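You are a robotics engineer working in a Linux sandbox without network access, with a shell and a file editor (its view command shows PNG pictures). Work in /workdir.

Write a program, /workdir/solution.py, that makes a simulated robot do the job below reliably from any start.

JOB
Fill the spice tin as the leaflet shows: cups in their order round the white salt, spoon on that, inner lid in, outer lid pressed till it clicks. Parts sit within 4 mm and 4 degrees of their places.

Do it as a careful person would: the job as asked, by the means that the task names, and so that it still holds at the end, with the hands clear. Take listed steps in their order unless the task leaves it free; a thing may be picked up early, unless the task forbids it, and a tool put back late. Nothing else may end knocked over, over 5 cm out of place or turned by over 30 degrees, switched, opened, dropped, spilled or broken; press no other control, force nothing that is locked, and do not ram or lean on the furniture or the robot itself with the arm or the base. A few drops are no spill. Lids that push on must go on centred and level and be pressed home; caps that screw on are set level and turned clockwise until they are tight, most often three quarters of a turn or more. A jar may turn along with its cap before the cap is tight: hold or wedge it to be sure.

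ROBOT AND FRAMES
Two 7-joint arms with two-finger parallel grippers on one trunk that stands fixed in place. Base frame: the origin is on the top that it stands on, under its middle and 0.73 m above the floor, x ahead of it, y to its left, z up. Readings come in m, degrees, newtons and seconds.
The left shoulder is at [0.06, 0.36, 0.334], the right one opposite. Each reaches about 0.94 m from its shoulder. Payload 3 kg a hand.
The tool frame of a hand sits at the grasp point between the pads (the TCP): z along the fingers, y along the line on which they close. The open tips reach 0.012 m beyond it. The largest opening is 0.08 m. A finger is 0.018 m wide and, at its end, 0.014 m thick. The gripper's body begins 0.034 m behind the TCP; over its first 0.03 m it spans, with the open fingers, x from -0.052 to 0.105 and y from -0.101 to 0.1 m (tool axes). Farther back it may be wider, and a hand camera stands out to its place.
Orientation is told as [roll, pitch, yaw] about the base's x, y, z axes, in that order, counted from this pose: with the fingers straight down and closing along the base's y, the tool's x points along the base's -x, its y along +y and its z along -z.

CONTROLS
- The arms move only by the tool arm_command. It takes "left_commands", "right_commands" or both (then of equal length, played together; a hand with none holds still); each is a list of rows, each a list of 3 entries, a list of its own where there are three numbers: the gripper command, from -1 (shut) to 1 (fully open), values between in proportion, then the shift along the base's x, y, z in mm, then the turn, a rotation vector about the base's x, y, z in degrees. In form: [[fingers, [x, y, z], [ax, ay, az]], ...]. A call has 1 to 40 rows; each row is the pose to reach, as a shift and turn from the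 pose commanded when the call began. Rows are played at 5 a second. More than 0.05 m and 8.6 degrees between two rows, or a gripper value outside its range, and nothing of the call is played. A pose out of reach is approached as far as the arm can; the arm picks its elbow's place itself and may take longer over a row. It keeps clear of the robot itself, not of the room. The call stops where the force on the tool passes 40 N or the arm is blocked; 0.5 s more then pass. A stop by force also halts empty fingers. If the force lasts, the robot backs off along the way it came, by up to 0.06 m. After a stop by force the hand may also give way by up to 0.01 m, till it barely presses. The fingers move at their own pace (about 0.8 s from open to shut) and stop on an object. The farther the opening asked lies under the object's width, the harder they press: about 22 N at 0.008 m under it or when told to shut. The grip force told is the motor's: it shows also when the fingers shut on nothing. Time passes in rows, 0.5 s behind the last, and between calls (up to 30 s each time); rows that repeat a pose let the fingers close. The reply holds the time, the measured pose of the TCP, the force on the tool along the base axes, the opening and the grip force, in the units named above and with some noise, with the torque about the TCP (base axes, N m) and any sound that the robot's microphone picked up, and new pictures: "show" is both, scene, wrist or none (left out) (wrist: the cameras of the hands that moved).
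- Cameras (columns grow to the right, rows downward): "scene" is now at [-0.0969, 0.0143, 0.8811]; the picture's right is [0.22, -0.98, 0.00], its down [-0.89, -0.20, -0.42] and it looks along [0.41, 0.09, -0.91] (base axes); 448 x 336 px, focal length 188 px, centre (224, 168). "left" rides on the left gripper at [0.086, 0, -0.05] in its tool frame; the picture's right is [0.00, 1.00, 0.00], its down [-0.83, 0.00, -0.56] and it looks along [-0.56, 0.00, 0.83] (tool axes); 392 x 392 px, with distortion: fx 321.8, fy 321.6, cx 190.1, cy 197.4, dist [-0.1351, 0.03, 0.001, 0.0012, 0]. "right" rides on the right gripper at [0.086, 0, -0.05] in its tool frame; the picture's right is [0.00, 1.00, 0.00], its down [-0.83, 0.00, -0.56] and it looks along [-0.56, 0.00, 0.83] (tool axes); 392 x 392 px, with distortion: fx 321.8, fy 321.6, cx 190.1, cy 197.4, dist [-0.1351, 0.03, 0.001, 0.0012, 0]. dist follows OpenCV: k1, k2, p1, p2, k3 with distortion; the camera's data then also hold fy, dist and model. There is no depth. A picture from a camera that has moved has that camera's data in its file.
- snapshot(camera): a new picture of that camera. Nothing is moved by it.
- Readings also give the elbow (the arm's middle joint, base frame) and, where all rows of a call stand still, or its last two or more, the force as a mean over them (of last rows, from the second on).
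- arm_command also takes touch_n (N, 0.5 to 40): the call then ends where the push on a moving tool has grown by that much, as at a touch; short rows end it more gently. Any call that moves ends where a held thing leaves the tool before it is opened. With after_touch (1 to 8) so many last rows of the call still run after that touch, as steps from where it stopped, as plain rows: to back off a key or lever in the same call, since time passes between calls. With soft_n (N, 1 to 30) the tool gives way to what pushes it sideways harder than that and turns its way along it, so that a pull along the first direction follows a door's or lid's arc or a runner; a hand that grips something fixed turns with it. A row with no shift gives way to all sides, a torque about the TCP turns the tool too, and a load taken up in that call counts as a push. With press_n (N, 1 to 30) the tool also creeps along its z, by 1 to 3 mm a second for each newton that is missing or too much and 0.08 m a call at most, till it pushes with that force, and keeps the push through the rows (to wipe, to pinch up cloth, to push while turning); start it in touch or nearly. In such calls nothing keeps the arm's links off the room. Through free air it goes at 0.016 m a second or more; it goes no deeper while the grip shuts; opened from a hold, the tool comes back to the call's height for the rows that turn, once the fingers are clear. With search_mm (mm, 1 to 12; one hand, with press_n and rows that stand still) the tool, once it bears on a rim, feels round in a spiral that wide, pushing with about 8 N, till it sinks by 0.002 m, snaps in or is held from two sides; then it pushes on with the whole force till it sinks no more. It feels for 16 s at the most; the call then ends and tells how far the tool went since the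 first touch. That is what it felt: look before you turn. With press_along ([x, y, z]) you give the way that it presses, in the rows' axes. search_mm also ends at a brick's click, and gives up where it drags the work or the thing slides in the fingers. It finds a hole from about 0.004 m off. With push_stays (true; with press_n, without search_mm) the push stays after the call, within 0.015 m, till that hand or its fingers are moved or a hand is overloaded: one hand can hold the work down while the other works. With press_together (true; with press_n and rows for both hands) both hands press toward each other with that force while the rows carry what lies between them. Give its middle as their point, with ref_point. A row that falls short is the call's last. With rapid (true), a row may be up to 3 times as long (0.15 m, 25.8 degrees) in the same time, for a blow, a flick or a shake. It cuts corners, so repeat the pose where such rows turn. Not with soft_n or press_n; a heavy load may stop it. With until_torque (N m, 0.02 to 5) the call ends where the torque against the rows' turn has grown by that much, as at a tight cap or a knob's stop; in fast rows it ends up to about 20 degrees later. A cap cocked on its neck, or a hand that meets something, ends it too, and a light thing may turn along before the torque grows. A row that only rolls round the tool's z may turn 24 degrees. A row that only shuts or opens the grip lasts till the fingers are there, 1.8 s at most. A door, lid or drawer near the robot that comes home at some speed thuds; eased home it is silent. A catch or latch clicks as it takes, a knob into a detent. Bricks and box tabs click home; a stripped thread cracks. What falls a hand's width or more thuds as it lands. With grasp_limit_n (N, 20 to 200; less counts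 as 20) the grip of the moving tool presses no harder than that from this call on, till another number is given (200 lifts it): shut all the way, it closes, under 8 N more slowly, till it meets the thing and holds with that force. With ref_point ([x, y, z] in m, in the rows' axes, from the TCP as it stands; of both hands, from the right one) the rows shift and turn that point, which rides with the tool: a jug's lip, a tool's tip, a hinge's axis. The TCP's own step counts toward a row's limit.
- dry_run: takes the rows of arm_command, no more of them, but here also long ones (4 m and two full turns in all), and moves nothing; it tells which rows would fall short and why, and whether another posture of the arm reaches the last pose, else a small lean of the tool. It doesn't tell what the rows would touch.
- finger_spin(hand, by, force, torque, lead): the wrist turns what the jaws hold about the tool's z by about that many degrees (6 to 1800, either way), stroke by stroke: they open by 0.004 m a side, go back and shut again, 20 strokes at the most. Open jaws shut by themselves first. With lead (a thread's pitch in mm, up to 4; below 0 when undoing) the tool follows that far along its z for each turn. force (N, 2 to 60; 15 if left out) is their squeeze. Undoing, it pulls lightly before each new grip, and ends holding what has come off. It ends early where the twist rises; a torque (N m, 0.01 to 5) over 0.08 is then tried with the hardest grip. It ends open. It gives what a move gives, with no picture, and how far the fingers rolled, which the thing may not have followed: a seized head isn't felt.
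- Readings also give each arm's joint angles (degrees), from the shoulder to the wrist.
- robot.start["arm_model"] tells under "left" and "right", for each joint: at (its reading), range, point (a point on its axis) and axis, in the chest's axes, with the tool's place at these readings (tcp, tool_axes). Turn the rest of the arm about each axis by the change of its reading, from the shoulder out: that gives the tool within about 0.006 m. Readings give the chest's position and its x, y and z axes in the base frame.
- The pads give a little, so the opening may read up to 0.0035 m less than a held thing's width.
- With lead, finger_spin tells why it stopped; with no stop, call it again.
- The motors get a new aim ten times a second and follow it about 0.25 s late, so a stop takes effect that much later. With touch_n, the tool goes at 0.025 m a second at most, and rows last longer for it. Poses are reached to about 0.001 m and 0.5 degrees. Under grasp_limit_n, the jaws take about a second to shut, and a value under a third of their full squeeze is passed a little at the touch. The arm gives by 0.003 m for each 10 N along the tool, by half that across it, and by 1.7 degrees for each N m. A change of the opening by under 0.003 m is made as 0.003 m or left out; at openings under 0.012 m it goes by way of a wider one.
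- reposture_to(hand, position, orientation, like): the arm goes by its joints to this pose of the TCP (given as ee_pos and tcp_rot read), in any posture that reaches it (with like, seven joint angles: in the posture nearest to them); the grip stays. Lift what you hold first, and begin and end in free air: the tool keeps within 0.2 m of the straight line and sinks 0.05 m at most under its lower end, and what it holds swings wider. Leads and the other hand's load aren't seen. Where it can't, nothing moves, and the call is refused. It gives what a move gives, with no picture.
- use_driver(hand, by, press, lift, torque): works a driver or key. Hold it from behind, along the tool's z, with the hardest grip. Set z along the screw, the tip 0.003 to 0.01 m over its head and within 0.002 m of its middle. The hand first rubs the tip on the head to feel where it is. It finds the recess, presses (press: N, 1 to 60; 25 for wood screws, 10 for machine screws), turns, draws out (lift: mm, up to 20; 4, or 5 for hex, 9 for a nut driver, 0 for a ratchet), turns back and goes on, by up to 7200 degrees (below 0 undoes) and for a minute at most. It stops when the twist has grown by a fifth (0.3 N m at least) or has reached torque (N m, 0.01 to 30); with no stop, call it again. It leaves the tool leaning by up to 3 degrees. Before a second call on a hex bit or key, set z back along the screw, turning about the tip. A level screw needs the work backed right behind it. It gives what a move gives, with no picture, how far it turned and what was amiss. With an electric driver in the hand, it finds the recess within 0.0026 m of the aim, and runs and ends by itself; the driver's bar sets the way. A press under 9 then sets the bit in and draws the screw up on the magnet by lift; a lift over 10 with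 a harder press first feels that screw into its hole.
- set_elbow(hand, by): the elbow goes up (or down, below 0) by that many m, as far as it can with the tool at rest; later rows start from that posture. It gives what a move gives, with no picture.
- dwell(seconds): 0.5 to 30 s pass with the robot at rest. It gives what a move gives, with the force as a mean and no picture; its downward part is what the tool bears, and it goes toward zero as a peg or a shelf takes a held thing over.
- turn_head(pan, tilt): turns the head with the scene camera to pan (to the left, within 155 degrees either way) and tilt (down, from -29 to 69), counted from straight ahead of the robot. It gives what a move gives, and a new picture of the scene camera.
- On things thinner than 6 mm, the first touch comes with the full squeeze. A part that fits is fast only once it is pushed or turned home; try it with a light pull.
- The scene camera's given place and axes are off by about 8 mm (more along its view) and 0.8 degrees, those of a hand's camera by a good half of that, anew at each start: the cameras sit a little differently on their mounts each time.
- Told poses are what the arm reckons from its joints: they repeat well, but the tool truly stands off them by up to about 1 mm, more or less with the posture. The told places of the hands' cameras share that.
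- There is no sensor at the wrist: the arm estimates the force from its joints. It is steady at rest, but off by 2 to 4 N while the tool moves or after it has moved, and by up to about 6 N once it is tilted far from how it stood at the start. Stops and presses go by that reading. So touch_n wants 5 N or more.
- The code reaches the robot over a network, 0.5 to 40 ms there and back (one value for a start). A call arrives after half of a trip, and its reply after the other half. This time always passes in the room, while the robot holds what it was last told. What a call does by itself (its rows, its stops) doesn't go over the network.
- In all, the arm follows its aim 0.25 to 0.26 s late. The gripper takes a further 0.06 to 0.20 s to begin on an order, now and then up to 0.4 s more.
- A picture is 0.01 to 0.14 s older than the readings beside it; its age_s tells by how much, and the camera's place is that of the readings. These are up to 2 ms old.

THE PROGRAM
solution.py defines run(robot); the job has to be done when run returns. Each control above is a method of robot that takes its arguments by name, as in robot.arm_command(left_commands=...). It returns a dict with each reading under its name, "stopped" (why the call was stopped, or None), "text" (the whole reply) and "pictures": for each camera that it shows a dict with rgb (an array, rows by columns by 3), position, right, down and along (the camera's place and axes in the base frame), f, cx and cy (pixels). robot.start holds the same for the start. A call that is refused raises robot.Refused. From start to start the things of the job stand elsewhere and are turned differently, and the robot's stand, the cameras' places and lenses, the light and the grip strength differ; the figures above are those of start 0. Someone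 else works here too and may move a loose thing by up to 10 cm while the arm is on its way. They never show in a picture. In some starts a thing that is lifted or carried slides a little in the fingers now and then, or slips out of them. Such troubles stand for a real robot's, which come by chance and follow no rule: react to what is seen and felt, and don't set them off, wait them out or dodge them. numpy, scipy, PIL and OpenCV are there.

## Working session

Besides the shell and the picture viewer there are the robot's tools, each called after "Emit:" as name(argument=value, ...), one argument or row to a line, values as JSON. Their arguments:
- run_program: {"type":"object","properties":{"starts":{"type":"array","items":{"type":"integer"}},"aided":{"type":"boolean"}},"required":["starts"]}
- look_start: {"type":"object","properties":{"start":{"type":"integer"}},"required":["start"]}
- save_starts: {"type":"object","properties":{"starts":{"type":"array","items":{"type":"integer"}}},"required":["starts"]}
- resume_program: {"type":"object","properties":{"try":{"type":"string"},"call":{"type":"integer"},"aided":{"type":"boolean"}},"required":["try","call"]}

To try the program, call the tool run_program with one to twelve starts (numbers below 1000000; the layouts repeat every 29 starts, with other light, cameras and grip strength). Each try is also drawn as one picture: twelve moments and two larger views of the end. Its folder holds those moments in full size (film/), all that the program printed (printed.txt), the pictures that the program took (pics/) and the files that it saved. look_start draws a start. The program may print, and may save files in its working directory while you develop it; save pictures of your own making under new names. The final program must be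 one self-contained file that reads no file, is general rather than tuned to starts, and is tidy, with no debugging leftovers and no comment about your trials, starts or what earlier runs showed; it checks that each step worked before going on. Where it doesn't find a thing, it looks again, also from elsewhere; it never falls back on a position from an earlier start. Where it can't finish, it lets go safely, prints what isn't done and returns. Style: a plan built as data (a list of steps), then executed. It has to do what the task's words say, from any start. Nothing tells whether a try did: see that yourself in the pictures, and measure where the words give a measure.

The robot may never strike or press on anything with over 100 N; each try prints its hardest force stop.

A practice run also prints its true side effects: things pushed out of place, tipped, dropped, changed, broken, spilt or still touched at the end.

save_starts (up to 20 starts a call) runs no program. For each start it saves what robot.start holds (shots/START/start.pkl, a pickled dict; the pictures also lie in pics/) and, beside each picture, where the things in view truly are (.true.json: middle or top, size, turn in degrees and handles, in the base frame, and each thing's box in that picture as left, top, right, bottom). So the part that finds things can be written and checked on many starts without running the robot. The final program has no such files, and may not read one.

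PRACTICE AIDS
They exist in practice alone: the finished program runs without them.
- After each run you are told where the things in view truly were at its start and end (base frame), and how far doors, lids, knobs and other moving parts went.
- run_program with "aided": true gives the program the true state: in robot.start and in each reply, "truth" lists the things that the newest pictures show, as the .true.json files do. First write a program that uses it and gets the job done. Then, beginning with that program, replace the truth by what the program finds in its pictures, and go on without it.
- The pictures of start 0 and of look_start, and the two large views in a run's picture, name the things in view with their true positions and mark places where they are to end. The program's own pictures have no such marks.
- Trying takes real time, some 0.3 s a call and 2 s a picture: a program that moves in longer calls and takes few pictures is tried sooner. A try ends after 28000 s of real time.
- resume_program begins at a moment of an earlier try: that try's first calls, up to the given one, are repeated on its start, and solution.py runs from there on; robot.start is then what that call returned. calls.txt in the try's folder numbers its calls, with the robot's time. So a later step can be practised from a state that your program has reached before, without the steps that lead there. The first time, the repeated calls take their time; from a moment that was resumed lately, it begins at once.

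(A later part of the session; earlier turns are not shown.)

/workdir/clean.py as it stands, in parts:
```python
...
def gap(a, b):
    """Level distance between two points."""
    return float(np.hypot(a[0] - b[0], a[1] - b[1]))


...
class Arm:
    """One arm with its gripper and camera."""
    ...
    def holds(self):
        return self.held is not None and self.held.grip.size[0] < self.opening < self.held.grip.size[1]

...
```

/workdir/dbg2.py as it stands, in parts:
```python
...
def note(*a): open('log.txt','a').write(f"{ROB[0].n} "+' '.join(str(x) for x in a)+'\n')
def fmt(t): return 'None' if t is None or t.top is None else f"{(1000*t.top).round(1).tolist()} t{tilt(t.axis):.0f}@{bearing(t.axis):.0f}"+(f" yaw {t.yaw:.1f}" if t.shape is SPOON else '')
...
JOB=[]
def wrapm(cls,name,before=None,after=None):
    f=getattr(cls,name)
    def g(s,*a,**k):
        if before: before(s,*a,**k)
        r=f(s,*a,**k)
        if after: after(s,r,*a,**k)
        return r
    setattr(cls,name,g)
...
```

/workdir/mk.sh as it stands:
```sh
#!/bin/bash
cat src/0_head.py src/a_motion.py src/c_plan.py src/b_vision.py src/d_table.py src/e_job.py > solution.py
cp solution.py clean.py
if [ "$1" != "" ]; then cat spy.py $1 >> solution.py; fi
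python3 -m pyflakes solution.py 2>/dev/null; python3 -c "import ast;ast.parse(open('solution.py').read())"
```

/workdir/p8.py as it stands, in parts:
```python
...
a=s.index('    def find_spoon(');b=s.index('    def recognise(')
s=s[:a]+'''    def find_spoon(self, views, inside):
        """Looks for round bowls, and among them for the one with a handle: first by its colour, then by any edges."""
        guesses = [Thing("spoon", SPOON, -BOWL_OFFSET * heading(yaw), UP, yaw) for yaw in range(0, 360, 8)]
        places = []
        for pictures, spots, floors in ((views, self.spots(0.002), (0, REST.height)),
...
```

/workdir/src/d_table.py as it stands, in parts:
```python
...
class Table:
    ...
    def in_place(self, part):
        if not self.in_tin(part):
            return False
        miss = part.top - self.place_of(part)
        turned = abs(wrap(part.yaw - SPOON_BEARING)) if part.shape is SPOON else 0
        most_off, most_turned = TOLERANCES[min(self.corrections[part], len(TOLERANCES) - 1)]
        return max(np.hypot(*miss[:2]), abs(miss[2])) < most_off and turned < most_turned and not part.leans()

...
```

```bash
cd /workdir; cat > inj2.py <<'E'


# ---- practice only: drop cups over other things
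import random
RNG=random.Random();INJ=dict(n=0)
_play=Arm.play
def play(a,poses,**o):
    if a.held and a.holds() and INJ['n']<2 and sys._getframe(2).f_code.co_name=='carry' and a.held.part.name!='salt':
        tb=JOB[0].table;p=a.held.part;P=np.array([q.pos for q in poses])
        over=[k for k,x in enumerate(P) if k>1 and any(c is not p and c.top is not None and gap(c.top,x)<0.04 for c in tb.cups)]
        if over and RNG.random()<0.75:
            k=RNG.choice(over);INJ['n']+=1
            why=_play(a,poses[:k+1],**o)
            if why: return why
            g=a.held.grip;w=a.width
            note('INJECT',p.name,(1000*a.pose.pos).round(),'size',g.size)
            a.width=g.release;_play(a,[a.aim]*3);a.width=w;_play(a,[a.aim]*3)
            return 'the held thing left the tool'
    return _play(a,poses,**o)
Arm.play=play
TRIES_PER_PART=5
_bp=build_plan
def build_plan(tb):
    s=_bp(tb)[0];return [s._replace(parts=tb.cups[:4])]
wrapm(Table,'find_fallen',after=lambda s,r,v:note('  fallen',*[c.name+fmt(c) for c in s.cups if c.top is not None and not s.in_place(c)]))
E
cat dbg.py inj2.py > dbg2.py; ./mk.sh dbg2.py
```

```text
(no output)
```

Emit:
run_program(
  starts=[149,145,147,143,141],
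  aided=true,
)

```text
start 149: the program ran to its end; ended at 1313 s after 766 calls; force stops 0; side effects: none; picture: runs/067_start149/film.png
truly, at the start (base frame, m): spice tin middle [0.308, -0.103, 0.047], turned 87.0 degrees; salt cup middle [0.419, 0.224, 0.031], turned -136.0 degrees; turmeric cup middle [0.205, 0.065, 0.031], turned -67.0 degrees; nigella cup middle [0.514, 0.192, 0.031], turned 174.0 degrees; chilli cup middle [0.501, -0.096, 0.031], turned 18.0 degrees; fennel cup middle [0.148, 0.166, 0.027], turned 14.0 degrees; rock salt cup middle [0.411, 0.116, 0.031], turned -172.0 degrees; cumin cup middle [0.321, 0.154, 0.031], turned -144.0 degrees; inner lid middle [0.443, -0.312, 0.023], turned -90.0 degrees; glass-topped lid middle [0.225, -0.495, 0.028], turned 96.0 degrees; spice tin leaflet middle [0.646, -0.12, 0.133], turned -90.0 degrees
truly, at the end (base frame, m): spice tin middle [0.308, -0.103, 0.047], turned 87.0 degrees; salt cup middle [0.308, -0.104, 0.035], turned -177.0 degrees; turmeric cup middle [0.366, -0.102, 0.035], turned -3.0 degrees; nigella cup middle [0.337, -0.152, 0.035], turned 93.0 degrees; chilli cup middle [0.422, -0.124, 0.039], turned -100.0 degrees; fennel cup middle [0.148, 0.166, 0.027], turned 14.0 degrees; rock salt cup middle [0.411, 0.116, 0.031], turned -172.0 degrees; cumin cup middle [0.321, 0.154, 0.031], turned -144.0 degrees; inner lid middle [0.443, -0.312, 0.023], turned -90.0 degrees; glass-topped lid middle [0.225, -0.495, 0.028], turned 96.0 degrees; red towel middle [0.271, 0.378, 0.025], its own corners [[0.364, 0.306, 0.001], [0.257, 0.398, 0.001], [0.221, 0.312, 0.001], [0.352, 0.422, 0.001]], 21% lying open
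Trouble: the left arm did not get through: the held thing left the tool
Trouble: the left arm did not get through: the held thing left the tool
Trouble: the chilli was not found
Trouble: the chilli was not found
Trouble: the chilli was not found
Trouble: the chilli was not found
Not done: chilli, fennel, rock salt, cumin, spoon, inner lid, outer lid

start 145: the program ran to its end; ended at 1396 s after 843 calls; force stops 0; side effects: none; picture: runs/067_start145/film.png
truly, at the start (base frame, m): spice tin middle [0.346, 0.08, 0.047], turned -90.0 degrees; salt cup middle [0.501, 0.394, 0.031], turned 127.0 degrees; turmeric cup middle [0.198, 0.274, 0.031], turned -130.0 degrees; nigella cup middle [0.332, 0.425, 0.031], turned 52.0 degrees; chilli cup middle [0.49, 0.167, 0.031], turned -26.0 degrees; fennel cup middle [0.189, 0.366, 0.031], turned 54.0 degrees; rock salt cup middle [0.191, 0.068, 0.031], turned 35.0 degrees; cumin cup middle [0.341, 0.315, 0.031], turned -90.0 degrees; inner lid middle [0.443, -0.112, 0.023], turned -90.0 degrees; glass-topped lid middle [0.207, -0.162, 0.031], turned -149.0 degrees; red towel middle [0.271, 0.578, 0.025], its own corners [[0.364, 0.506, 0.001], [0.257, 0.598, 0.001], [0.221, 0.512, 0.001], [0.352, 0.622, 0.001]], 21% lying open
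truly, at the end (base frame, m): spice tin middle [0.345, 0.078, 0.047], turned -89.0 degrees; salt cup middle [0.346, 0.077, 0.035], turned 79.0 degrees; turmeric cup middle [0.403, 0.079, 0.035], turned -65.0 degrees; nigella cup middle [0.336, 0.018, 0.043], turned -8.0 degrees; chilli cup middle [0.436, 0.379, 0.031], turned -94.0 degrees; fennel cup middle [0.189, 0.366, 0.031], turned 54.0 degrees; rock salt cup middle [0.191, 0.068, 0.031], turned 35.0 degrees; cumin cup middle [0.341, 0.315, 0.031], turned -90.0 degrees; inner lid middle [0.443, -0.112, 0.023], turned -90.0 degrees; glass-topped lid middle [0.207, -0.162, 0.031], turned -149.0 degrees; red towel middle [0.271, 0.578, 0.025], its own corners [[0.364, 0.506, 0.001], [0.257, 0.598, 0.001], [0.221, 0.512, 0.001], [0.352, 0.622, 0.001]], 21% lying open
Trouble: the left arm did not get through: stopped in row 11 (left hand): the held thing left the tool; the commanded pose is now the measured one
Trouble: the left arm did not get through: the held thing left the tool
Trouble: the left arm did not get through: the held thing left the tool
Trouble: the chilli does not go down into its place
Trouble: the chilli does not go down into its place
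Not done: nigella, chilli, fennel, rock salt, cumin, spoon, inner lid, outer lid

start 147: the program ran to its end; ended at 903 s after 543 calls; force stops 0; side effects: none; picture: runs/067_start147/film.png
truly, at the start (base frame, m): spice tin middle [0.359, -0.139, 0.047], turned -6.0 degrees; salt cup middle [0.177, 0.124, 0.031], turned -169.0 degrees; turmeric cup middle [0.295, 0.064, 0.031], turned -137.0 degrees; nigella cup middle [0.319, 0.185, 0.031], turned 118.0 degrees; chilli cup middle [0.435, 0.011, 0.031], turned -91.0 degrees; fennel cup middle [0.158, 0.026, 0.031], turned 52.0 degrees; rock salt cup middle [0.207, -0.122, 0.031], turned 67.0 degrees; cumin cup middle [0.518, 0.173, 0.031], turned -10.0 degrees; spice spoon middle [0.247, 0.188, 0.025], turned -91.0 degrees; inner lid middle [0.433, -0.331, 0.023], turned -91.0 degrees; glass-topped lid middle [0.255, -0.422, 0.031], turned -91.0 degrees; spice tin leaflet middle [0.647, -0.134, 0.133], turned -90.0 degrees; teal styling board middle [0.343, -0.138, 0.006], turned -91.0 degrees
truly, at the end (base frame, m): spice tin middle [0.321, -0.066, 0.047], turned -6.0 degrees; salt cup middle [0.32, -0.067, 0.035], turned -176.0 degrees; turmeric cup middle [0.378, -0.067, 0.035], turned -67.0 degrees; nigella cup middle [0.349, -0.116, 0.035], turned 52.0 degrees; chilli cup middle [0.293, -0.117, 0.035], turned 70.0 degrees; fennel cup middle [0.158, 0.026, 0.031], turned 52.0 degrees; rock salt cup middle [0.207, -0.122, 0.031], turned 67.0 degrees; cumin cup middle [0.518, 0.173, 0.031], turned -10.0 degrees; spice spoon middle [0.247, 0.188, 0.025], turned -91.0 degrees; inner lid middle [0.433, -0.331, 0.023], turned -91.0 degrees; glass-topped lid middle [0.255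, -0.422, 0.031], turned -91.0 degrees; red towel middle [0.271, 0.378, 0.025], its own corners [[0.364, 0.306, 0.001], [0.257, 0.398, 0.001], [0.221, 0.312, 0.001], [0.351, 0.423, 0.001]], 21% lying open
Trouble: the tin's rim was not seen well enough
Trouble: the left arm did not get through: the held thing left the tool
Trouble: the left arm did not get through: the held thing left the tool
Trouble: the salt is out of reach
Not done: fennel, rock salt, cumin, spoon, inner lid, outer lid

start 143: the program ran to its end; ended at 1366 s after 803 calls; force stops 0; side effects: none; picture: runs/067_start143/film.png
truly, at the start (base frame, m): spice tin middle [0.346, -0.02, 0.047], turned -90.0 degrees; salt cup middle [0.168, 0.153, 0.031], turned -141.0 degrees; turmeric cup middle [0.172, 0.248, 0.031], turned 109.0 degrees; nigella cup middle [0.518, 0.259, 0.031], turned 117.0 degrees; chilli cup middle [0.482, 0.039, 0.031], turned -166.0 degrees; fennel cup middle [0.174, -0.082, 0.031], turned -117.0 degrees; rock salt cup middle [0.424, 0.247, 0.031], turned 11.0 degrees; cumin cup middle [0.424, 0.351, 0.031], turned -150.0 degrees; inner lid middle [0.443, -0.212, 0.023], turned -90.0 degrees; glass-topped lid middle [0.225, -0.248, 0.031], turned -6.0 degrees; spice tin leaflet middle [0.649, -0.037, 0.133], turned -90.0 degrees; red towel middle [0.271, 0.478, 0.025], its own corners [[0.364, 0.406, 0.001], [0.257, 0.498, 0.001], [0.221, 0.412, 0.001], [0.351, 0.523, 0.001]], 21% lying open; teal styling board middle [0.351, -0.02, 0.006], turned -90.0 degrees
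truly, at the end (base frame, m): spice tin middle [0.346, -0.02, 0.047], turned -90.0 degrees; salt cup middle [0.347, -0.019, 0.035], turned -162.0 degrees; turmeric cup middle [0.404, -0.02, 0.035], turned -108.0 degrees; nigella cup middle [0.374, -0.068, 0.035], turned 7.0 degrees; chilli cup middle [0.452, 0.004, 0.039], turned 108.0 degrees; fennel cup middle [0.174, -0.082, 0.031], turned -117.0 degrees; rock salt cup middle [0.424, 0.247, 0.031], turned 11.0 degrees; cumin cup middle [0.424, 0.351, 0.031], turned -150.0 degrees; inner lid middle [0.443, -0.212, 0.023], turned -90.0 degrees; glass-topped lid middle [0.225, -0.248, 0.031], turned -6.0 degrees; red towel middle [0.271, 0.478, 0.025], its own corners [[0.364, 0.406, 0.001], [0.257, 0.498, 0.001], [0.221, 0.412, 0.001], [0.351, 0.523, 0.001]], 21% lying open
Trouble: the left arm did not get through: the held thing left the tool
Trouble: the left arm did not get through: the held thing left the tool
Trouble: the chilli was not found
Trouble: the chilli was not found
Trouble: the chilli was not found
Trouble: the chilli was not found
Not done: chilli, fennel, rock salt, cumin, spoon, inner lid, outer lid

start 141: the program ran to its end; ended at 840 s after 505 calls; force stops 0; side effects: none; picture: runs/067_start141/film.png
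truly, at the start (base frame, m): spice tin middle [0.346, 0.08, 0.047], turned -90.0 degrees; salt cup middle [0.339, 0.326, 0.031], turned 15.0 degrees; turmeric cup middle [0.205, 0.109, 0.031], turned 18.0 degrees; nigella cup middle [0.513, 0.367, 0.031], turned 143.0 degrees; chilli cup middle [0.441, 0.23, 0.031], turned -90.0 degrees; fennel cup middle [0.239, 0.278, 0.031], turned -143.0 degrees; rock salt cup middle [0.431, 0.315, 0.031], turned -90.0 degrees; inner lid middle [0.443, -0.112, 0.023], turned -90.0 degrees; glass-topped lid middle [0.205, -0.193, 0.031], turned -79.0 degrees; spice tin leaflet middle [0.646, 0.08, 0.133], turned -90.0 degrees; red towel middle [0.271, 0.578, 0.025], its own corners [[0.364, 0.506, 0.001], [0.257, 0.598, 0.001], [0.221, 0.512, 0.001], [0.351, 0.623, 0.001]], 21% lying open; teal styling board middle [0.351, 0.08, 0.006], turned -90.0 degrees
truly, at the end (base frame, m): spice tin middle [0.346, 0.08, 0.047], turned -90.0 degrees; salt cup middle [0.346, 0.08, 0.035], turned -67.0 degrees; turmeric cup middle [0.403, 0.08, 0.035], turned 86.0 degrees; nigella cup middle [0.375, 0.03, 0.035], turned 17.0 degrees; chilli cup middle [0.318, 0.031, 0.035], turned -131.0 degrees; fennel cup middle [0.239, 0.278, 0.031], turned -143.0 degrees; rock salt cup middle [0.431, 0.315, 0.031], turned -90.0 degrees; inner lid middle [0.443, -0.112, 0.023], turned -90.0 degrees; glass-topped lid middle [0.205, -0.193, 0.031], turned -79.0 degrees; red towel middle [0.271, 0.578, 0.025], its own corners [[0.364, 0.506, 0.001], [0.257, 0.598, 0.001], [0.221, 0.512, 0.001], [0.351, 0.623, 0.001]], 21% lying open
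Trouble: the left arm did not get through: the held thing left the tool
Trouble: the salt is not where it was
Trouble: the nigella is not where it was
Trouble: the left arm did not get through: the held thing left the tool
Not done: fennel, rock salt, cumin, spoon, inner lid, outer lid
```

```bash
cd /workdir; ls; cat mk.sh; wc -l src/*; ls runs | tail -20
```

```text
aided.py
chk.py
clean.py
d2.py
dbg.py
dbg2.py
dev.py
dv.py
e5.py
e6.py
ed.py
exp1.py
exp2.py
exp3.py
exp4.py
exp5.py
h1.py
h2.py
h3.py
h4.py
h5.py
h6.py
h7.py
head.py
inj.py
inj2.py
kin.py
lg.sh
lib0.py
mk.sh
mont.py
mp.py
off.py
p1.py
p10.py
p11.py
p12.py
p13.py
p2.py
p3.py
p4.py
p5.py
p6.py
p7.py
p8.py
p9.py
peek.py
pics
rep.py
ro.py
runs
shots
solution.py
sp.sh
spy.py
src
src_v1
src_v2
src_v3
src_v4
src_v5
src_v6
src_v7
src_v8
start0
strip.py
t1.py
t2.py
t3.py
t4.py
t5.py
t6.py
t7.py
tab.py
tab2.py
v1.py
v10.py
v11.py
v12.py
v13.py
v14.py
v15.py
v16.py
v17.py
v18.py
v19.py
v2.py
v20.py
v21.py
v3.py
v30.py
v31.py
v32.py
v33.py
v34.py
v35.py
v36.py
v37.py
v38.py
v39.py
v4.py
v40.py
v41.py
v5.py
v6.py
v7.py
v8.py
v9.py
w1.py
x1.py
#!/bin/bash
cat src/0_head.py src/a_motion.py src/c_plan.py src/b_vision.py src/d_table.py src/e_job.py > solution.py
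cp solution.py clean.py
if [ "$1" != "" ]; then cat spy.py $1 >> solution.py; fi
python3 -m pyflakes solution.py 2>/dev/null; python3 -c "import ast;ast.parse(open('solution.py').read())"
   62 src/0_head.py
  274 src/a_motion.py
  192 src/b_vision.py
  137 src/c_plan.py
  220 src/d_table.py
  443 src/e_job.py
 1328 total
060_start143
060_start144
061_start134
062_start136
063_start136
064_start136
065_start136
066_start136
066_start145
066_start146
066_start147
066_start148
066_start149
066_start150
066_start151
067_start141
067_start143
067_start145
067_start147
067_start149
```

```bash
cd /workdir; ./mk.sh; cat solution.py | sed -n 1,480p
```

```text
"""Fills the spice tin: seven cups, the spoon, the inner lid and the outer lid.

Lengths are in metres and angles in degrees, in the base frame. Things are found by their rims in the pictures of
the hand cameras. A part that can't be taken from straight above is first set down where it can.
"""
from collections import Counter, namedtuple
from contextlib import contextmanager, suppress
from copy import copy
from itertools import cycle, product

import cv2
import numpy as np
from scipy.ndimage import gaussian_filter1d, maximum_filter
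from scipy.optimize import least_squares, linear_sum_assignment
from scipy.spatial.transform import Rotation

UP = np.array([0.0, 0.0, 1.0])

# The leaflet: the bearing of each cup from the salt, and where the spoon's bowl points.
CUP_BEARINGS = {"salt": None, "turmeric": 0, "nigella": -60, "chilli": -120,
                "fennel": 180, "rock salt": 120, "cumin": 60}
CUP_CIRCLE = 0.0565
SPOON_BEARING = 90
SPOON_LEAD = 0.2  # The spoon overshoots by this share of its way from the fingers, so that both have room in the cup.

# A part may sit 4 mm and 4 degrees from its place. What passes as measured after no, one, two or more corrections:
TOLERANCES = [(0.0030, 2.5), (0.0032, 2.5), (0.0035, 2.5), (0.0038, 3.3)]

# How the spices look beside the teal board: the shares of red and of green, and the brightness.
TEAL = np.array([65, 100, 98], np.float32)
SPICE_COLOURS = {"salt": (0.345, 0.34, 1.65), "turmeric": (0.575, 0.39, 0.95), "nigella": (0.35, 0.33, 0.27),
                 "chilli": (0.68, 0.195, 0.72), "fennel": (0.375, 0.435, 0.9), "rock salt": (0.42, 0.30, 1.55),
                 "cumin": (0.50, 0.33, 0.6)}

BOARD_TOP = 0.012
BOARD_HALF = np.array([0.19, 0.39])
LEAFLET_SLOPE, LEAFLET_HALF_WIDTH = 1.39, 0.24
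SIDE_WALL = 0.6  # How far the shelf's side stands to the right of the board's middle, at the least.
SHOULDER_ROOM = 0.33
PEDESTAL_ROOM = 0.105  # Flat things can lie under the bulge of an arm's pedestal, up to this far from its axis.
TRAVEL_HEIGHT = 0.17
HOVER = 0.085
TRIES_PER_PART = 12

# Where the left hand looks over the table (its spot, with y counted from the board's middle, its yaw and its lean),
# and how that tour is shifted for further looks.
TOUR = [((0.40, 0.40, 0.29), 0, 40), ((0.40, 0.27, 0.29), 0, 40), ((0.40, 0.14, 0.29), 0, 40),
        ((0.40, 0.01, 0.29), 0, 40), ((0.41, -0.05, 0.29), -70, 0), ((0.29, -0.07, 0.29), -95, 0)]
TOUR_SHIFTS = [(0.0, 0.0, 0.0), (0.03, -0.05, 0.04), (-0.02, 0.05, 0.03)]
# How a hand looks at the tin's rim to calibrate its camera: swing, distance, lean and shift aside.
TIN_VIEWS = [(-70, 0.10, 0, 0.0), (-35, 0.17, 10, 0.02), (0, 0.07, 25, 0.0), (0, 0.17, 10, -0.03),
             (35, 0.13, 20, -0.03), (70, 0.12, 0, 0.02)]


class Trouble(Exception):
    """Something did not go as it should."""


class Rethink(Trouble):
    """A part is seen well, but not as the move was planned for."""


# ---------------------------------------------------------------- poses and arms

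def turn(vector):
    """Rotation matrix of a rotation vector."""
    return Rotation.from_rotvec(vector, degrees=True).as_matrix()


def heading(degrees):
    return np.array([np.cos(np.radians(degrees)), np.sin(np.radians(degrees)), 0.0])


def bearing(vector):
    return np.degrees(np.arctan2(vector[1], vector[0]))


def wrap(angle, about=0.0):
    return about + (angle - about + 180) % 360 - 180


def gap(a, b):
    """Level distance between two points."""
    return float(np.hypot(a[0] - b[0], a[1] - b[1]))


def at_height(point, z):
    return np.array([point[0], point[1], z])


def tilt(axis):
    return float(np.degrees(np.arccos(np.clip(axis[2], -1, 1))))


def lean_towards(direction, degrees):
    """Level rotation vector that tips the vertical towards a bearing."""
    return degrees * heading(direction + 90)


def lean_of(axis):
    """Level rotation vector that takes the vertical to an axis."""
    return lean_towards(bearing(axis), tilt(axis))


def spokes(count):
    angles = np.linspace(0, 2 * np.pi, count, endpoint=False)
    return np.stack([np.cos(angles), np.sin(angles), 0 * angles], -1)


def grid(centre, half_x, half_y, step):
    xs, ys = np.meshgrid(*(np.arange(-half, half + 1e-9, step) for half in (half_x, half_y)), indexing="ij")
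    return centre + np.stack([xs, ys, 0 * xs], -1)


class Pose:
    """A tool pose: fingers down, turned by yaw about the vertical, then leaned."""

    def __init__(self, pos, yaw=0.0, lean=(0.0, 0.0, 0.0)):
        self.pos, self.yaw, self.lean = np.array(pos, float), float(yaw), np.array(lean, float)
        self.rot = turn(self.lean) @ turn(self.yaw * UP)
        self.axes = self.rot * [-1, 1, -1]

    @staticmethod
    def of(pos, rot, near_yaw):
        lean = lean_of(rot[:, 2])
        return Pose(pos, wrap(bearing((turn(lean).T @ rot)[:, 0]), near_yaw), lean)

    def at(self, pos):
        return Pose(pos, self.yaw, self.lean)

    def shifted(self, shift):
        return self.at(self.pos + shift)

    def backed(self, distance):
        return self.shifted(-distance * self.axes[:, 2])

    def wrist(self):
        return self.pos - 0.21 * self.axes[:, 2]

    def lifted(self):
        return self.shifted(0.03 * UP).backed(0.03)

    def swung(self, degrees):
        return Pose(self.pos, self.yaw + degrees, turn(degrees * UP) @ self.lean)

    def blend(self, other, share):
        yaw = self.yaw + share * (other.yaw - self.yaw)
        first, last = self.swung(yaw - self.yaw), other.swung(yaw - other.yaw)
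        return Pose(self.pos + share * (other.pos - self.pos), yaw, first.lean + share * (last.lean - first.lean))


class Arm:
    """One arm with its gripper and camera."""

    def __init__(self, robot, name):
        self.robot, self.name = robot, name
        start = robot.start
        model = start["arm_model"][name]
        self.shoulder, self.sense = np.add(start["chest position"], model["point"][0]), model["axis"][0][2]
        self.mount = np.zeros(6)
        self.held = None
        self.snaps = 0
        self.read(start)
        self.aim, self.width = self.pose, self.opening

    def read(self, reply):
        pos = np.array(reply[self.name + "_ee_pos"])
        rot = Rotation.from_euler("xyz", reply[self.name + "_tcp_rot"], degrees=True).as_matrix()
        self.pose = Pose.of(pos, rot, self.outward(pos))
        self.opening, self.joints = reply[self.name + "_opening"], reply[self.name + "_joint angles"]
        self.push = reply[self.name + "_force"][2]
        self.snaps += any(line.startswith("heard") and ("snap" in line or "click" in line)
                          for line in reply.get("text", "").splitlines())

    def holds(self):
        return self.held is not None and self.held.grip.size[0] < self.opening < self.held.grip.size[1]

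    def outward(self, point):
        return bearing(point - self.shoulder)

    def reach(self, point):
        return gap(point, self.shoulder)

    def suits(self, pose):
        """A quick guess at whether the arm can take a pose."""
        other = self.shoulder * [1, -1, 1]
        return (max(0.285, self.reach(pose.pos) - 0.03) < self.reach(pose.wrist()) < 0.77
                and min(gap(pose.pos, other), gap(pose.wrist(), other)) > 0.213
                and abs(pose.yaw - self.outward(pose.pos)) < 100)

    def pushed_out(self, point, reach):
        return point + max(0, reach - self.reach(point)) * heading(self.outward(point))

    def gate(self, pose, height):
        """The way in to a pose: above the things and clear of the shoulder."""
        pos = self.pushed_out(pose.pos, SHOULDER_ROOM)
        return pose.at(at_height(pos, max(pos[2], height)))

    def route(self, start, goal, height=TRAVEL_HEIGHT):
        return [self.gate(start, height), self.gate(goal, height), goal]

    def path(self, stops, step, twist):
        """Poses through the stops, in short steps, bent round the arm's own shoulder."""
        poses = []
        for start, stop in zip([self.aim, *stops], stops):
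            least = min(self.reach(start.pos), self.reach(stop.pos), SHOULDER_ROOM)
            line = np.array([self.pushed_out(point, least) for point in np.linspace(start.pos, stop.pos, 41)])
            length = 40 * np.linalg.norm(np.diff(line, axis=0), axis=1).max()
            swing = abs(stop.yaw - start.yaw) + np.linalg.norm(stop.lean - start.swung(stop.yaw - start.yaw).lean)
            count = int(np.ceil(max(1, length / step, swing / twist)))
            blends = (start.blend(stop, k / count) for k in range(1, count + 1))
            poses += [pose.at(self.pushed_out(pose.pos, least)) for pose in blends]
        return poses

    def rows(self, poses):
        rows, last = [], np.zeros(3)
        fingers = float(np.clip(self.width / 0.04 - 1, -1, 1))
        for pose in poses:
            vector = Rotation.from_matrix(pose.rot @ self.aim.rot.T).as_rotvec(degrees=True)
            other = vector * (1 - 360 / max(np.linalg.norm(vector), 1e-6))
            last = min(vector, other, key=lambda v: np.linalg.norm(v - last))
            rows.append([fingers, (1000 * (pose.pos - self.aim.pos)).tolist(), last.tolist()])
        return {self.name + "_commands": rows}

    def can_follow(self, stops):
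        return "every row is in reach" in self.robot.dry_run(**self.rows(self.path(stops, 0.15, 45)[:40]))["text"]

    def can_carry(self, pose, goal, spare):
        """Whether the arm can take a thing at a pose, also if it lay by so much nearer, and set it down at a goal."""
        nearer = pose.shifted(-spare * heading(self.outward(pose.pos)))
        return self.can_follow([*self.route(self.aim, pose.backed(HOVER)), nearer, nearer.lifted(),
                                *self.route(pose.lifted(), goal.shifted(0.05 * UP)), goal, goal.backed(HOVER)])

    def play(self, poses, **options):
        """Plays the poses; returns why the arm stopped early, or None."""
        for first in range(0, len(poses), 40):
            part = poses[first:first + 40]
            reply = self.robot.arm_command(**self.rows(part), **options)
            self.read(reply)
            self.aim = part[-1]
            if reply["stopped"] or np.linalg.norm(self.aim.pos - self.pose.pos) > 0.002:
                self.aim = self.pose
            if reply["stopped"]:
                return reply["stopped"]
        return None

    def move(self, *stops):
        """Moves through free air."""
        why = self.play(self.path(stops, 0.022 if self.held else 0.03, 6))
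        if not why and self.aim is self.pose and np.linalg.norm(stops[-1].pos - self.pose.pos) < 0.02:
            why = self.play(self.path(stops[-1:], 0.01, 3))
        if why or np.linalg.norm(stops[-1].pos - self.pose.pos) > 0.003:
            raise Trouble(f"the {self.name} arm did not get through: {why or 'the pose is out of reach'}")

    def rise(self, *stops):
        """Moves up through the stops, leaned further out or in if a joint would else come to its end."""
        leans = [lean_towards(self.outward(self.aim.pos), angle) for angle in (0, 6, -6, 12, -12, 20, -20, 30, -30)]
        ways = ([Pose(stop.pos, stop.yaw, stop.lean + lean) for stop in stops] for lean in leans)
        self.move(*next(filter(self.can_follow, ways), stops))

    def untwist(self):
        """Brings the empty arm into its plainest posture, high over where it stands."""
        if self.aim.pos[2] < TRAVEL_HEIGHT:
            self.rise(self.aim.shifted(0.012 * UP), self.gate(self.aim, TRAVEL_HEIGHT + 0.012))
        yaw = self.outward(self.aim.pos)
        position = self.gate(self.aim, 0.2).pos.tolist()
        like = [self.sense * yaw, self.joints[1], 0, self.joints[3], 0, abs(self.joints[5]), 0]
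        with suppress(self.robot.Refused):
            self.read(self.robot.reposture_to(hand=self.name, position=position, orientation=[0, 0, yaw], like=like))
            self.aim = self.pose

    def travel(self, goal):
        if abs(self.joints[4]) > 100:
            self.untwist()
        self.move(*self.route(self.aim, goal))

    def stand_over(self, point):
        """Goes high over a point and untwists the shoulder, which winds up as the arm goes to and fro."""
        yaw = self.outward(point)
        pose = self.gate(Pose(self.shoulder * [1, 1, 0] + min(self.reach(point), 0.6) * heading(yaw), yaw), 0.2)
        if np.linalg.norm(pose.pos - self.aim.pos) > 0.02:
            self.travel(pose)
        if abs(self.joints[2]) > 15:
            self.untwist()

    def feel(self, goal, step=0.002):
        """Moves slowly towards a pose, till it touches something."""
        self.play(self.path([goal], step, 2), touch_n=6)

    def approach(self, goal, step=0.002):
        """Feels its way to a pose and tells whether it got there. A touch counts only if it is felt twice."""
        for _ in range(2):
            self.feel(goal, step)
            if self.held and not self.holds():
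                break
            if np.linalg.norm(self.pose.pos - goal.pos) < 0.003:
                return True
        return False

    def nudges(self, goal):
        """Yields a pose to go down to, then, each time after lifting the hand a little, poses close round it."""
        yield goal
        for nudge in [*0.0012 * spokes(12)[::2], *0.0024 * spokes(12)[1::2]]:
            above, target = self.pose.pos[2] + 0.004, goal.shifted(nudge)
            self.move(self.aim.at(at_height(self.aim.pos, above)), target.at(at_height(target.pos, above)))
            yield target

    def press(self, force):
        """Pushes down, then takes the push back, so that the hand doesn't dip when it lets go."""
        self.play([self.aim] * 10, press_n=force, press_along=[0, 0, -1])
        for _ in range(4):
            if self.push > 6:
                self.play([self.aim.shifted(0.0002 * self.push * UP)] * 2)
                self.aim = self.pose

    def set_jaws(self, width):
        """Opens or shuts the jaws, and waits till they stand still."""
        self.width = width
        for rows in (4, 1, 1, 1):
            before = self.opening
            self.play([self.aim] * rows)
            if rows == 1 and abs(self.opening - before) < 0.0004:
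                break

    def look(self):
        return View(self.robot.snapshot(camera=self.name)["pictures"][self.name], self)

    def tour(self, poses):
        """Yields the views from those of the poses that the empty hand can go to."""
        self.width = 0.08
        for pose in poses:
            if self.can_follow(self.route(self.aim, pose)):
                self.travel(pose)
                yield self.look()


# ---------------------------------------------------------------- things and grips

def circle(radius, depth):
    return radius * spokes(96) - depth * UP


def polygon(corners):
    """Evenly spaced points round a closed chain of corners."""
    chain = np.array([*corners, corners[0]])
    way = np.cumsum([0, *np.linalg.norm(np.diff(chain, axis=0), axis=1)])
    return np.stack([np.interp(np.linspace(0, way[-1], 96, endpoint=False), way, column) for column in chain.T], -1)


# Outline: (radius, depth under the top) of each step of a thing. Stretch: how far that is drawn out to both ends.
# Rim: points round the edge that shows in pictures, with the metal or wood on their left.
# Seat: height of its top over the tin's foot.
Shape = namedtuple("Shape", "height outline rim seat stretch", defaults=[None, 0.0])
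BOARD = Shape(BOARD_TOP, [(0.0, 0.0)], polygon(np.sign(spokes(8)[1::2]) * [*BOARD_HALF, 0]))
TIN, TIN_FLOOR = Shape(0.070, [(0.0875, 0.0)], circle(0.087, 0.001)), circle(0.0835, 0.066)
CUP = Shape(0.038, [(0.027, 0.0)], circle(0.0269, 0.0017), 0.042)
MOUTH = CUP._replace(rim=circle(0.0248, 0.001)[::-1])  # Among other cups only the inner edge of a cup's rim is clear.
BOWL, BOWL_OFFSET = Shape(0.010, [(0.010, 0.0)], circle(0.01, 0.001)), 0.012
HANDLE = [(0.001, 0.004, -0.003), (-0.022, 0.004, -0.003), (-0.022, -0.004, -0.003), (0.001, -0.004, -0.003)]
SPOON = Shape(0.010, BOWL.outline, polygon([*(BOWL.rim[np.arange(-40, 41)] + [BOWL_OFFSET, 0, 0]), *HANDLE]),
              0.034, BOWL_OFFSET)
REST = Shape(0.008, [(0.007, 0.0)], None, None, 0.020)
INNER_LID = Shape(0.021, [(0.082, 0.018), (0.011, 0.0)], circle(0.082, 0.018), 0.063)
OUTER_LID = Shape(0.037, [(0.0915, 0.023), (0.016, 0.0)], circle(0.0909, 0.027), 0.098)

# The motions that a fit may give to a thing.
SLIDE, SPIN, ROCK, FLOAT, TUMBLE = (np.eye(6)[[0, 1, *more]] for more in ([], [5], [3, 4], [2], [2, 3, 4]))


class Thing:
    """A thing: the middle of its top (None while it is not found), its axis and its turn about that."""

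    def __init__(self, name, shape, top=None, axis=UP, yaw=0.0):
        self.name, self.shape = name, shape
        self.top, self.axis, self.yaw = top, axis, yaw

    def adopt(self, other):
        self.top, self.axis, self.yaw = (other.top, other.axis, other.yaw) if other else (None, UP, 0.0)

    def frame(self):
        return turn(lean_of(self.axis)) @ turn(self.yaw * UP)

    def rim(self):
        return self.top + self.shape.rim @ self.frame().T

    def leans(self):
        return tilt(self.axis) > 3

    def span(self):
        return self.shape.outline[0][0] + self.shape.stretch

    def foot(self):
        """Points round the thing's underside."""
        return self.top + (self.span() * spokes(24) - self.shape.height * UP) @ self.frame().T

    def distance(self, points):
        """How far each point stays from the thing."""
        local = (points - self.top) @ self.frame()
        radial = np.hypot(np.maximum(np.abs(local[:, 0]) - self.shape.stretch, 0), local[:, 1])
        return np.min([np.maximum(radial - radius, local[:, 2] + depth) for radius, depth in self.shape.outline], 0)

    def rise(self, axis):
        """The height of the top over the lowest point, with such an axis."""
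        return self.shape.height * axis[2] + self.shape.outline[0][0] * np.hypot(*axis[:2])

    def stances(self, floor, tilts=(0,)):
        """The thing at the origin, resting on a floor and tipped to all sides by these tilts."""
        axes = [turn(lean_towards(side, angle)) @ UP for angle in tilts for side in range(0, 360, 45 if angle else 360)]
        return [Thing(self.name, self.shape, (floor + self.rise(axis)) * UP, axis) for axis in axes]

    def shifted(self, shift):
        return Thing(self.name, self.shape, self.top + shift, self.axis, self.yaw)

    def moved(self, motion):
        """The thing shifted (mm), rocked on its floor about x and y, and turned about its axis."""
        axis = turn([motion[3], motion[4], 0]) @ self.axis
        top = self.top + 0.001 * motion[:3] + (self.rise(axis) - self.rise(self.axis)) * UP
        return Thing(self.name, self.shape, top, axis, self.yaw + motion[5])

    def freedom(self):
        return SPIN if self.shape.stretch else ROCK if tilt(self.axis) > 7.5 else SLIDE


# Approach, hold, release: openings to ask for. Size: the openings that tell of a good hold.
# Depth: of the fingertips under the part's top. Along: of the grip from the spoon's middle, towards its bowl.
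# Yaw: of the tool from the spoon, or half a turn more. Leans: of the tool from the part's axis.
Grip = namedtuple("Grip", "approach hold release size depth along yaw leans")
INSIDE_CUP = Grip(0.0, 0.022, 0.0125, (0.017, 0.0210), 0.0114, 0.0, None, [0])
OVER_SPOON = INSIDE_CUP._replace(depth=0.006)
ROUND_CUP = Grip(0.072, 0.0, 0.068, (0.048, 0.058), 0.016, 0.0, None, [0, -22, -11, 11, 22, 31, 38, 44, 50, 56, 62])
SPOON_HANDLE = Grip(0.025, 0.0, 0.0115, (0.004, 0.0095), 0.008, -0.0065, 0, [0])
SPOON_ENDS = Grip(0.06, 0.0, 0.056, (0.038, 0.047), 0.0085, 0.0, 90, [0, 10, 20, 27, 34, 41, 48])
INNER_KNOB = Grip(0.042, 0.0, 0.034, (0.017, 0.025), 0.0155, 0.0, None, [0, 10, 20, 28])
OUTER_KNOB = Grip(0.052, 0.0, 0.046, (0.025, 0.035), 0.0215, 0.0, None, [0, 10, 20, 28, 35, 42, 49])


def grasp_pose(thing, grip, yaw, lean):
    """The tool pose for a grip at about this yaw, leaned about the line on which the jaws close."""
    if grip.yaw is not None:
        yaw += wrap(2 * (thing.yaw + grip.yaw - yaw)) / 2
    tip = 0.012 * np.cos(np.radians(lean)) + 0.009 * abs(np.sin(np.radians(lean)))
    rot = turn(lean_of(thing.axis)) @ Pose(thing.top, yaw, lean_towards(yaw, lean)).rot
    return Pose.of(thing.top + (tip - grip.depth) * thing.axis + grip.along * heading(thing.yaw), rot, yaw)


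def carried(pose, thing, place, swing=0.0):
    """The tool pose that stands a thing, now held at a pose, upright at a place."""
    change = turn(swing * UP) @ turn(-lean_of(thing.axis))
    return Pose.of(place + change @ (pose.pos - thing.top), change @ pose.rot, pose.yaw + swing)


def block(xs, ys, zs):
    sides = [np.linspace(low, high, int((high - low) / 0.016) + 2) for low, high in (xs, ys, zs)]
    return np.stack(np.meshgrid(*sides), -1).reshape(-1, 3)


def finger_points(opening):
    """Points of both fingers, in the tool's axes."""
    half = opening / 2
    finger = np.vstack([block((-0.009, 0.009), (half, half + 0.0145), (-0.008, 0.012)),
                        block((-0.01, 0.01), (half, half + 0.02), (-0.02, -0.02)),
                        block((-0.011, 0.011), (half, half + 0.027), (-0.033, -0.033))])
    return np.vstack([finger, finger * [1, -1, 1]])


NO_POINTS = np.zeros((0, 3))
# The gripper's body, the box on its back, the camera and the wrist.
HAND_POINTS = np.vstack([block((-0.024, 0.024), (-0.103, 0.103), (-0.066, -0.034)),
                         block((-0.053, -0.03), (-0.02, 0.02), (-0.08, -0.044)),
                         block((0.04, 0.106), (-0.018, 0.018), (-0.044, -0.044)),
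                         block((-0.065, 0.065), (-0.103, 0.103), (-0.105, -0.105)),
                         block((-0.055, -0.055), (-0.055, 0.055), (-0.26, -0.12))])

# ---------------------------------------------------------------- seeing

class View:
    """A picture, balanced on the board's colour, with the geometry of its camera."""

    def __init__(self, picture, arm=None):
        self.arm = arm
```

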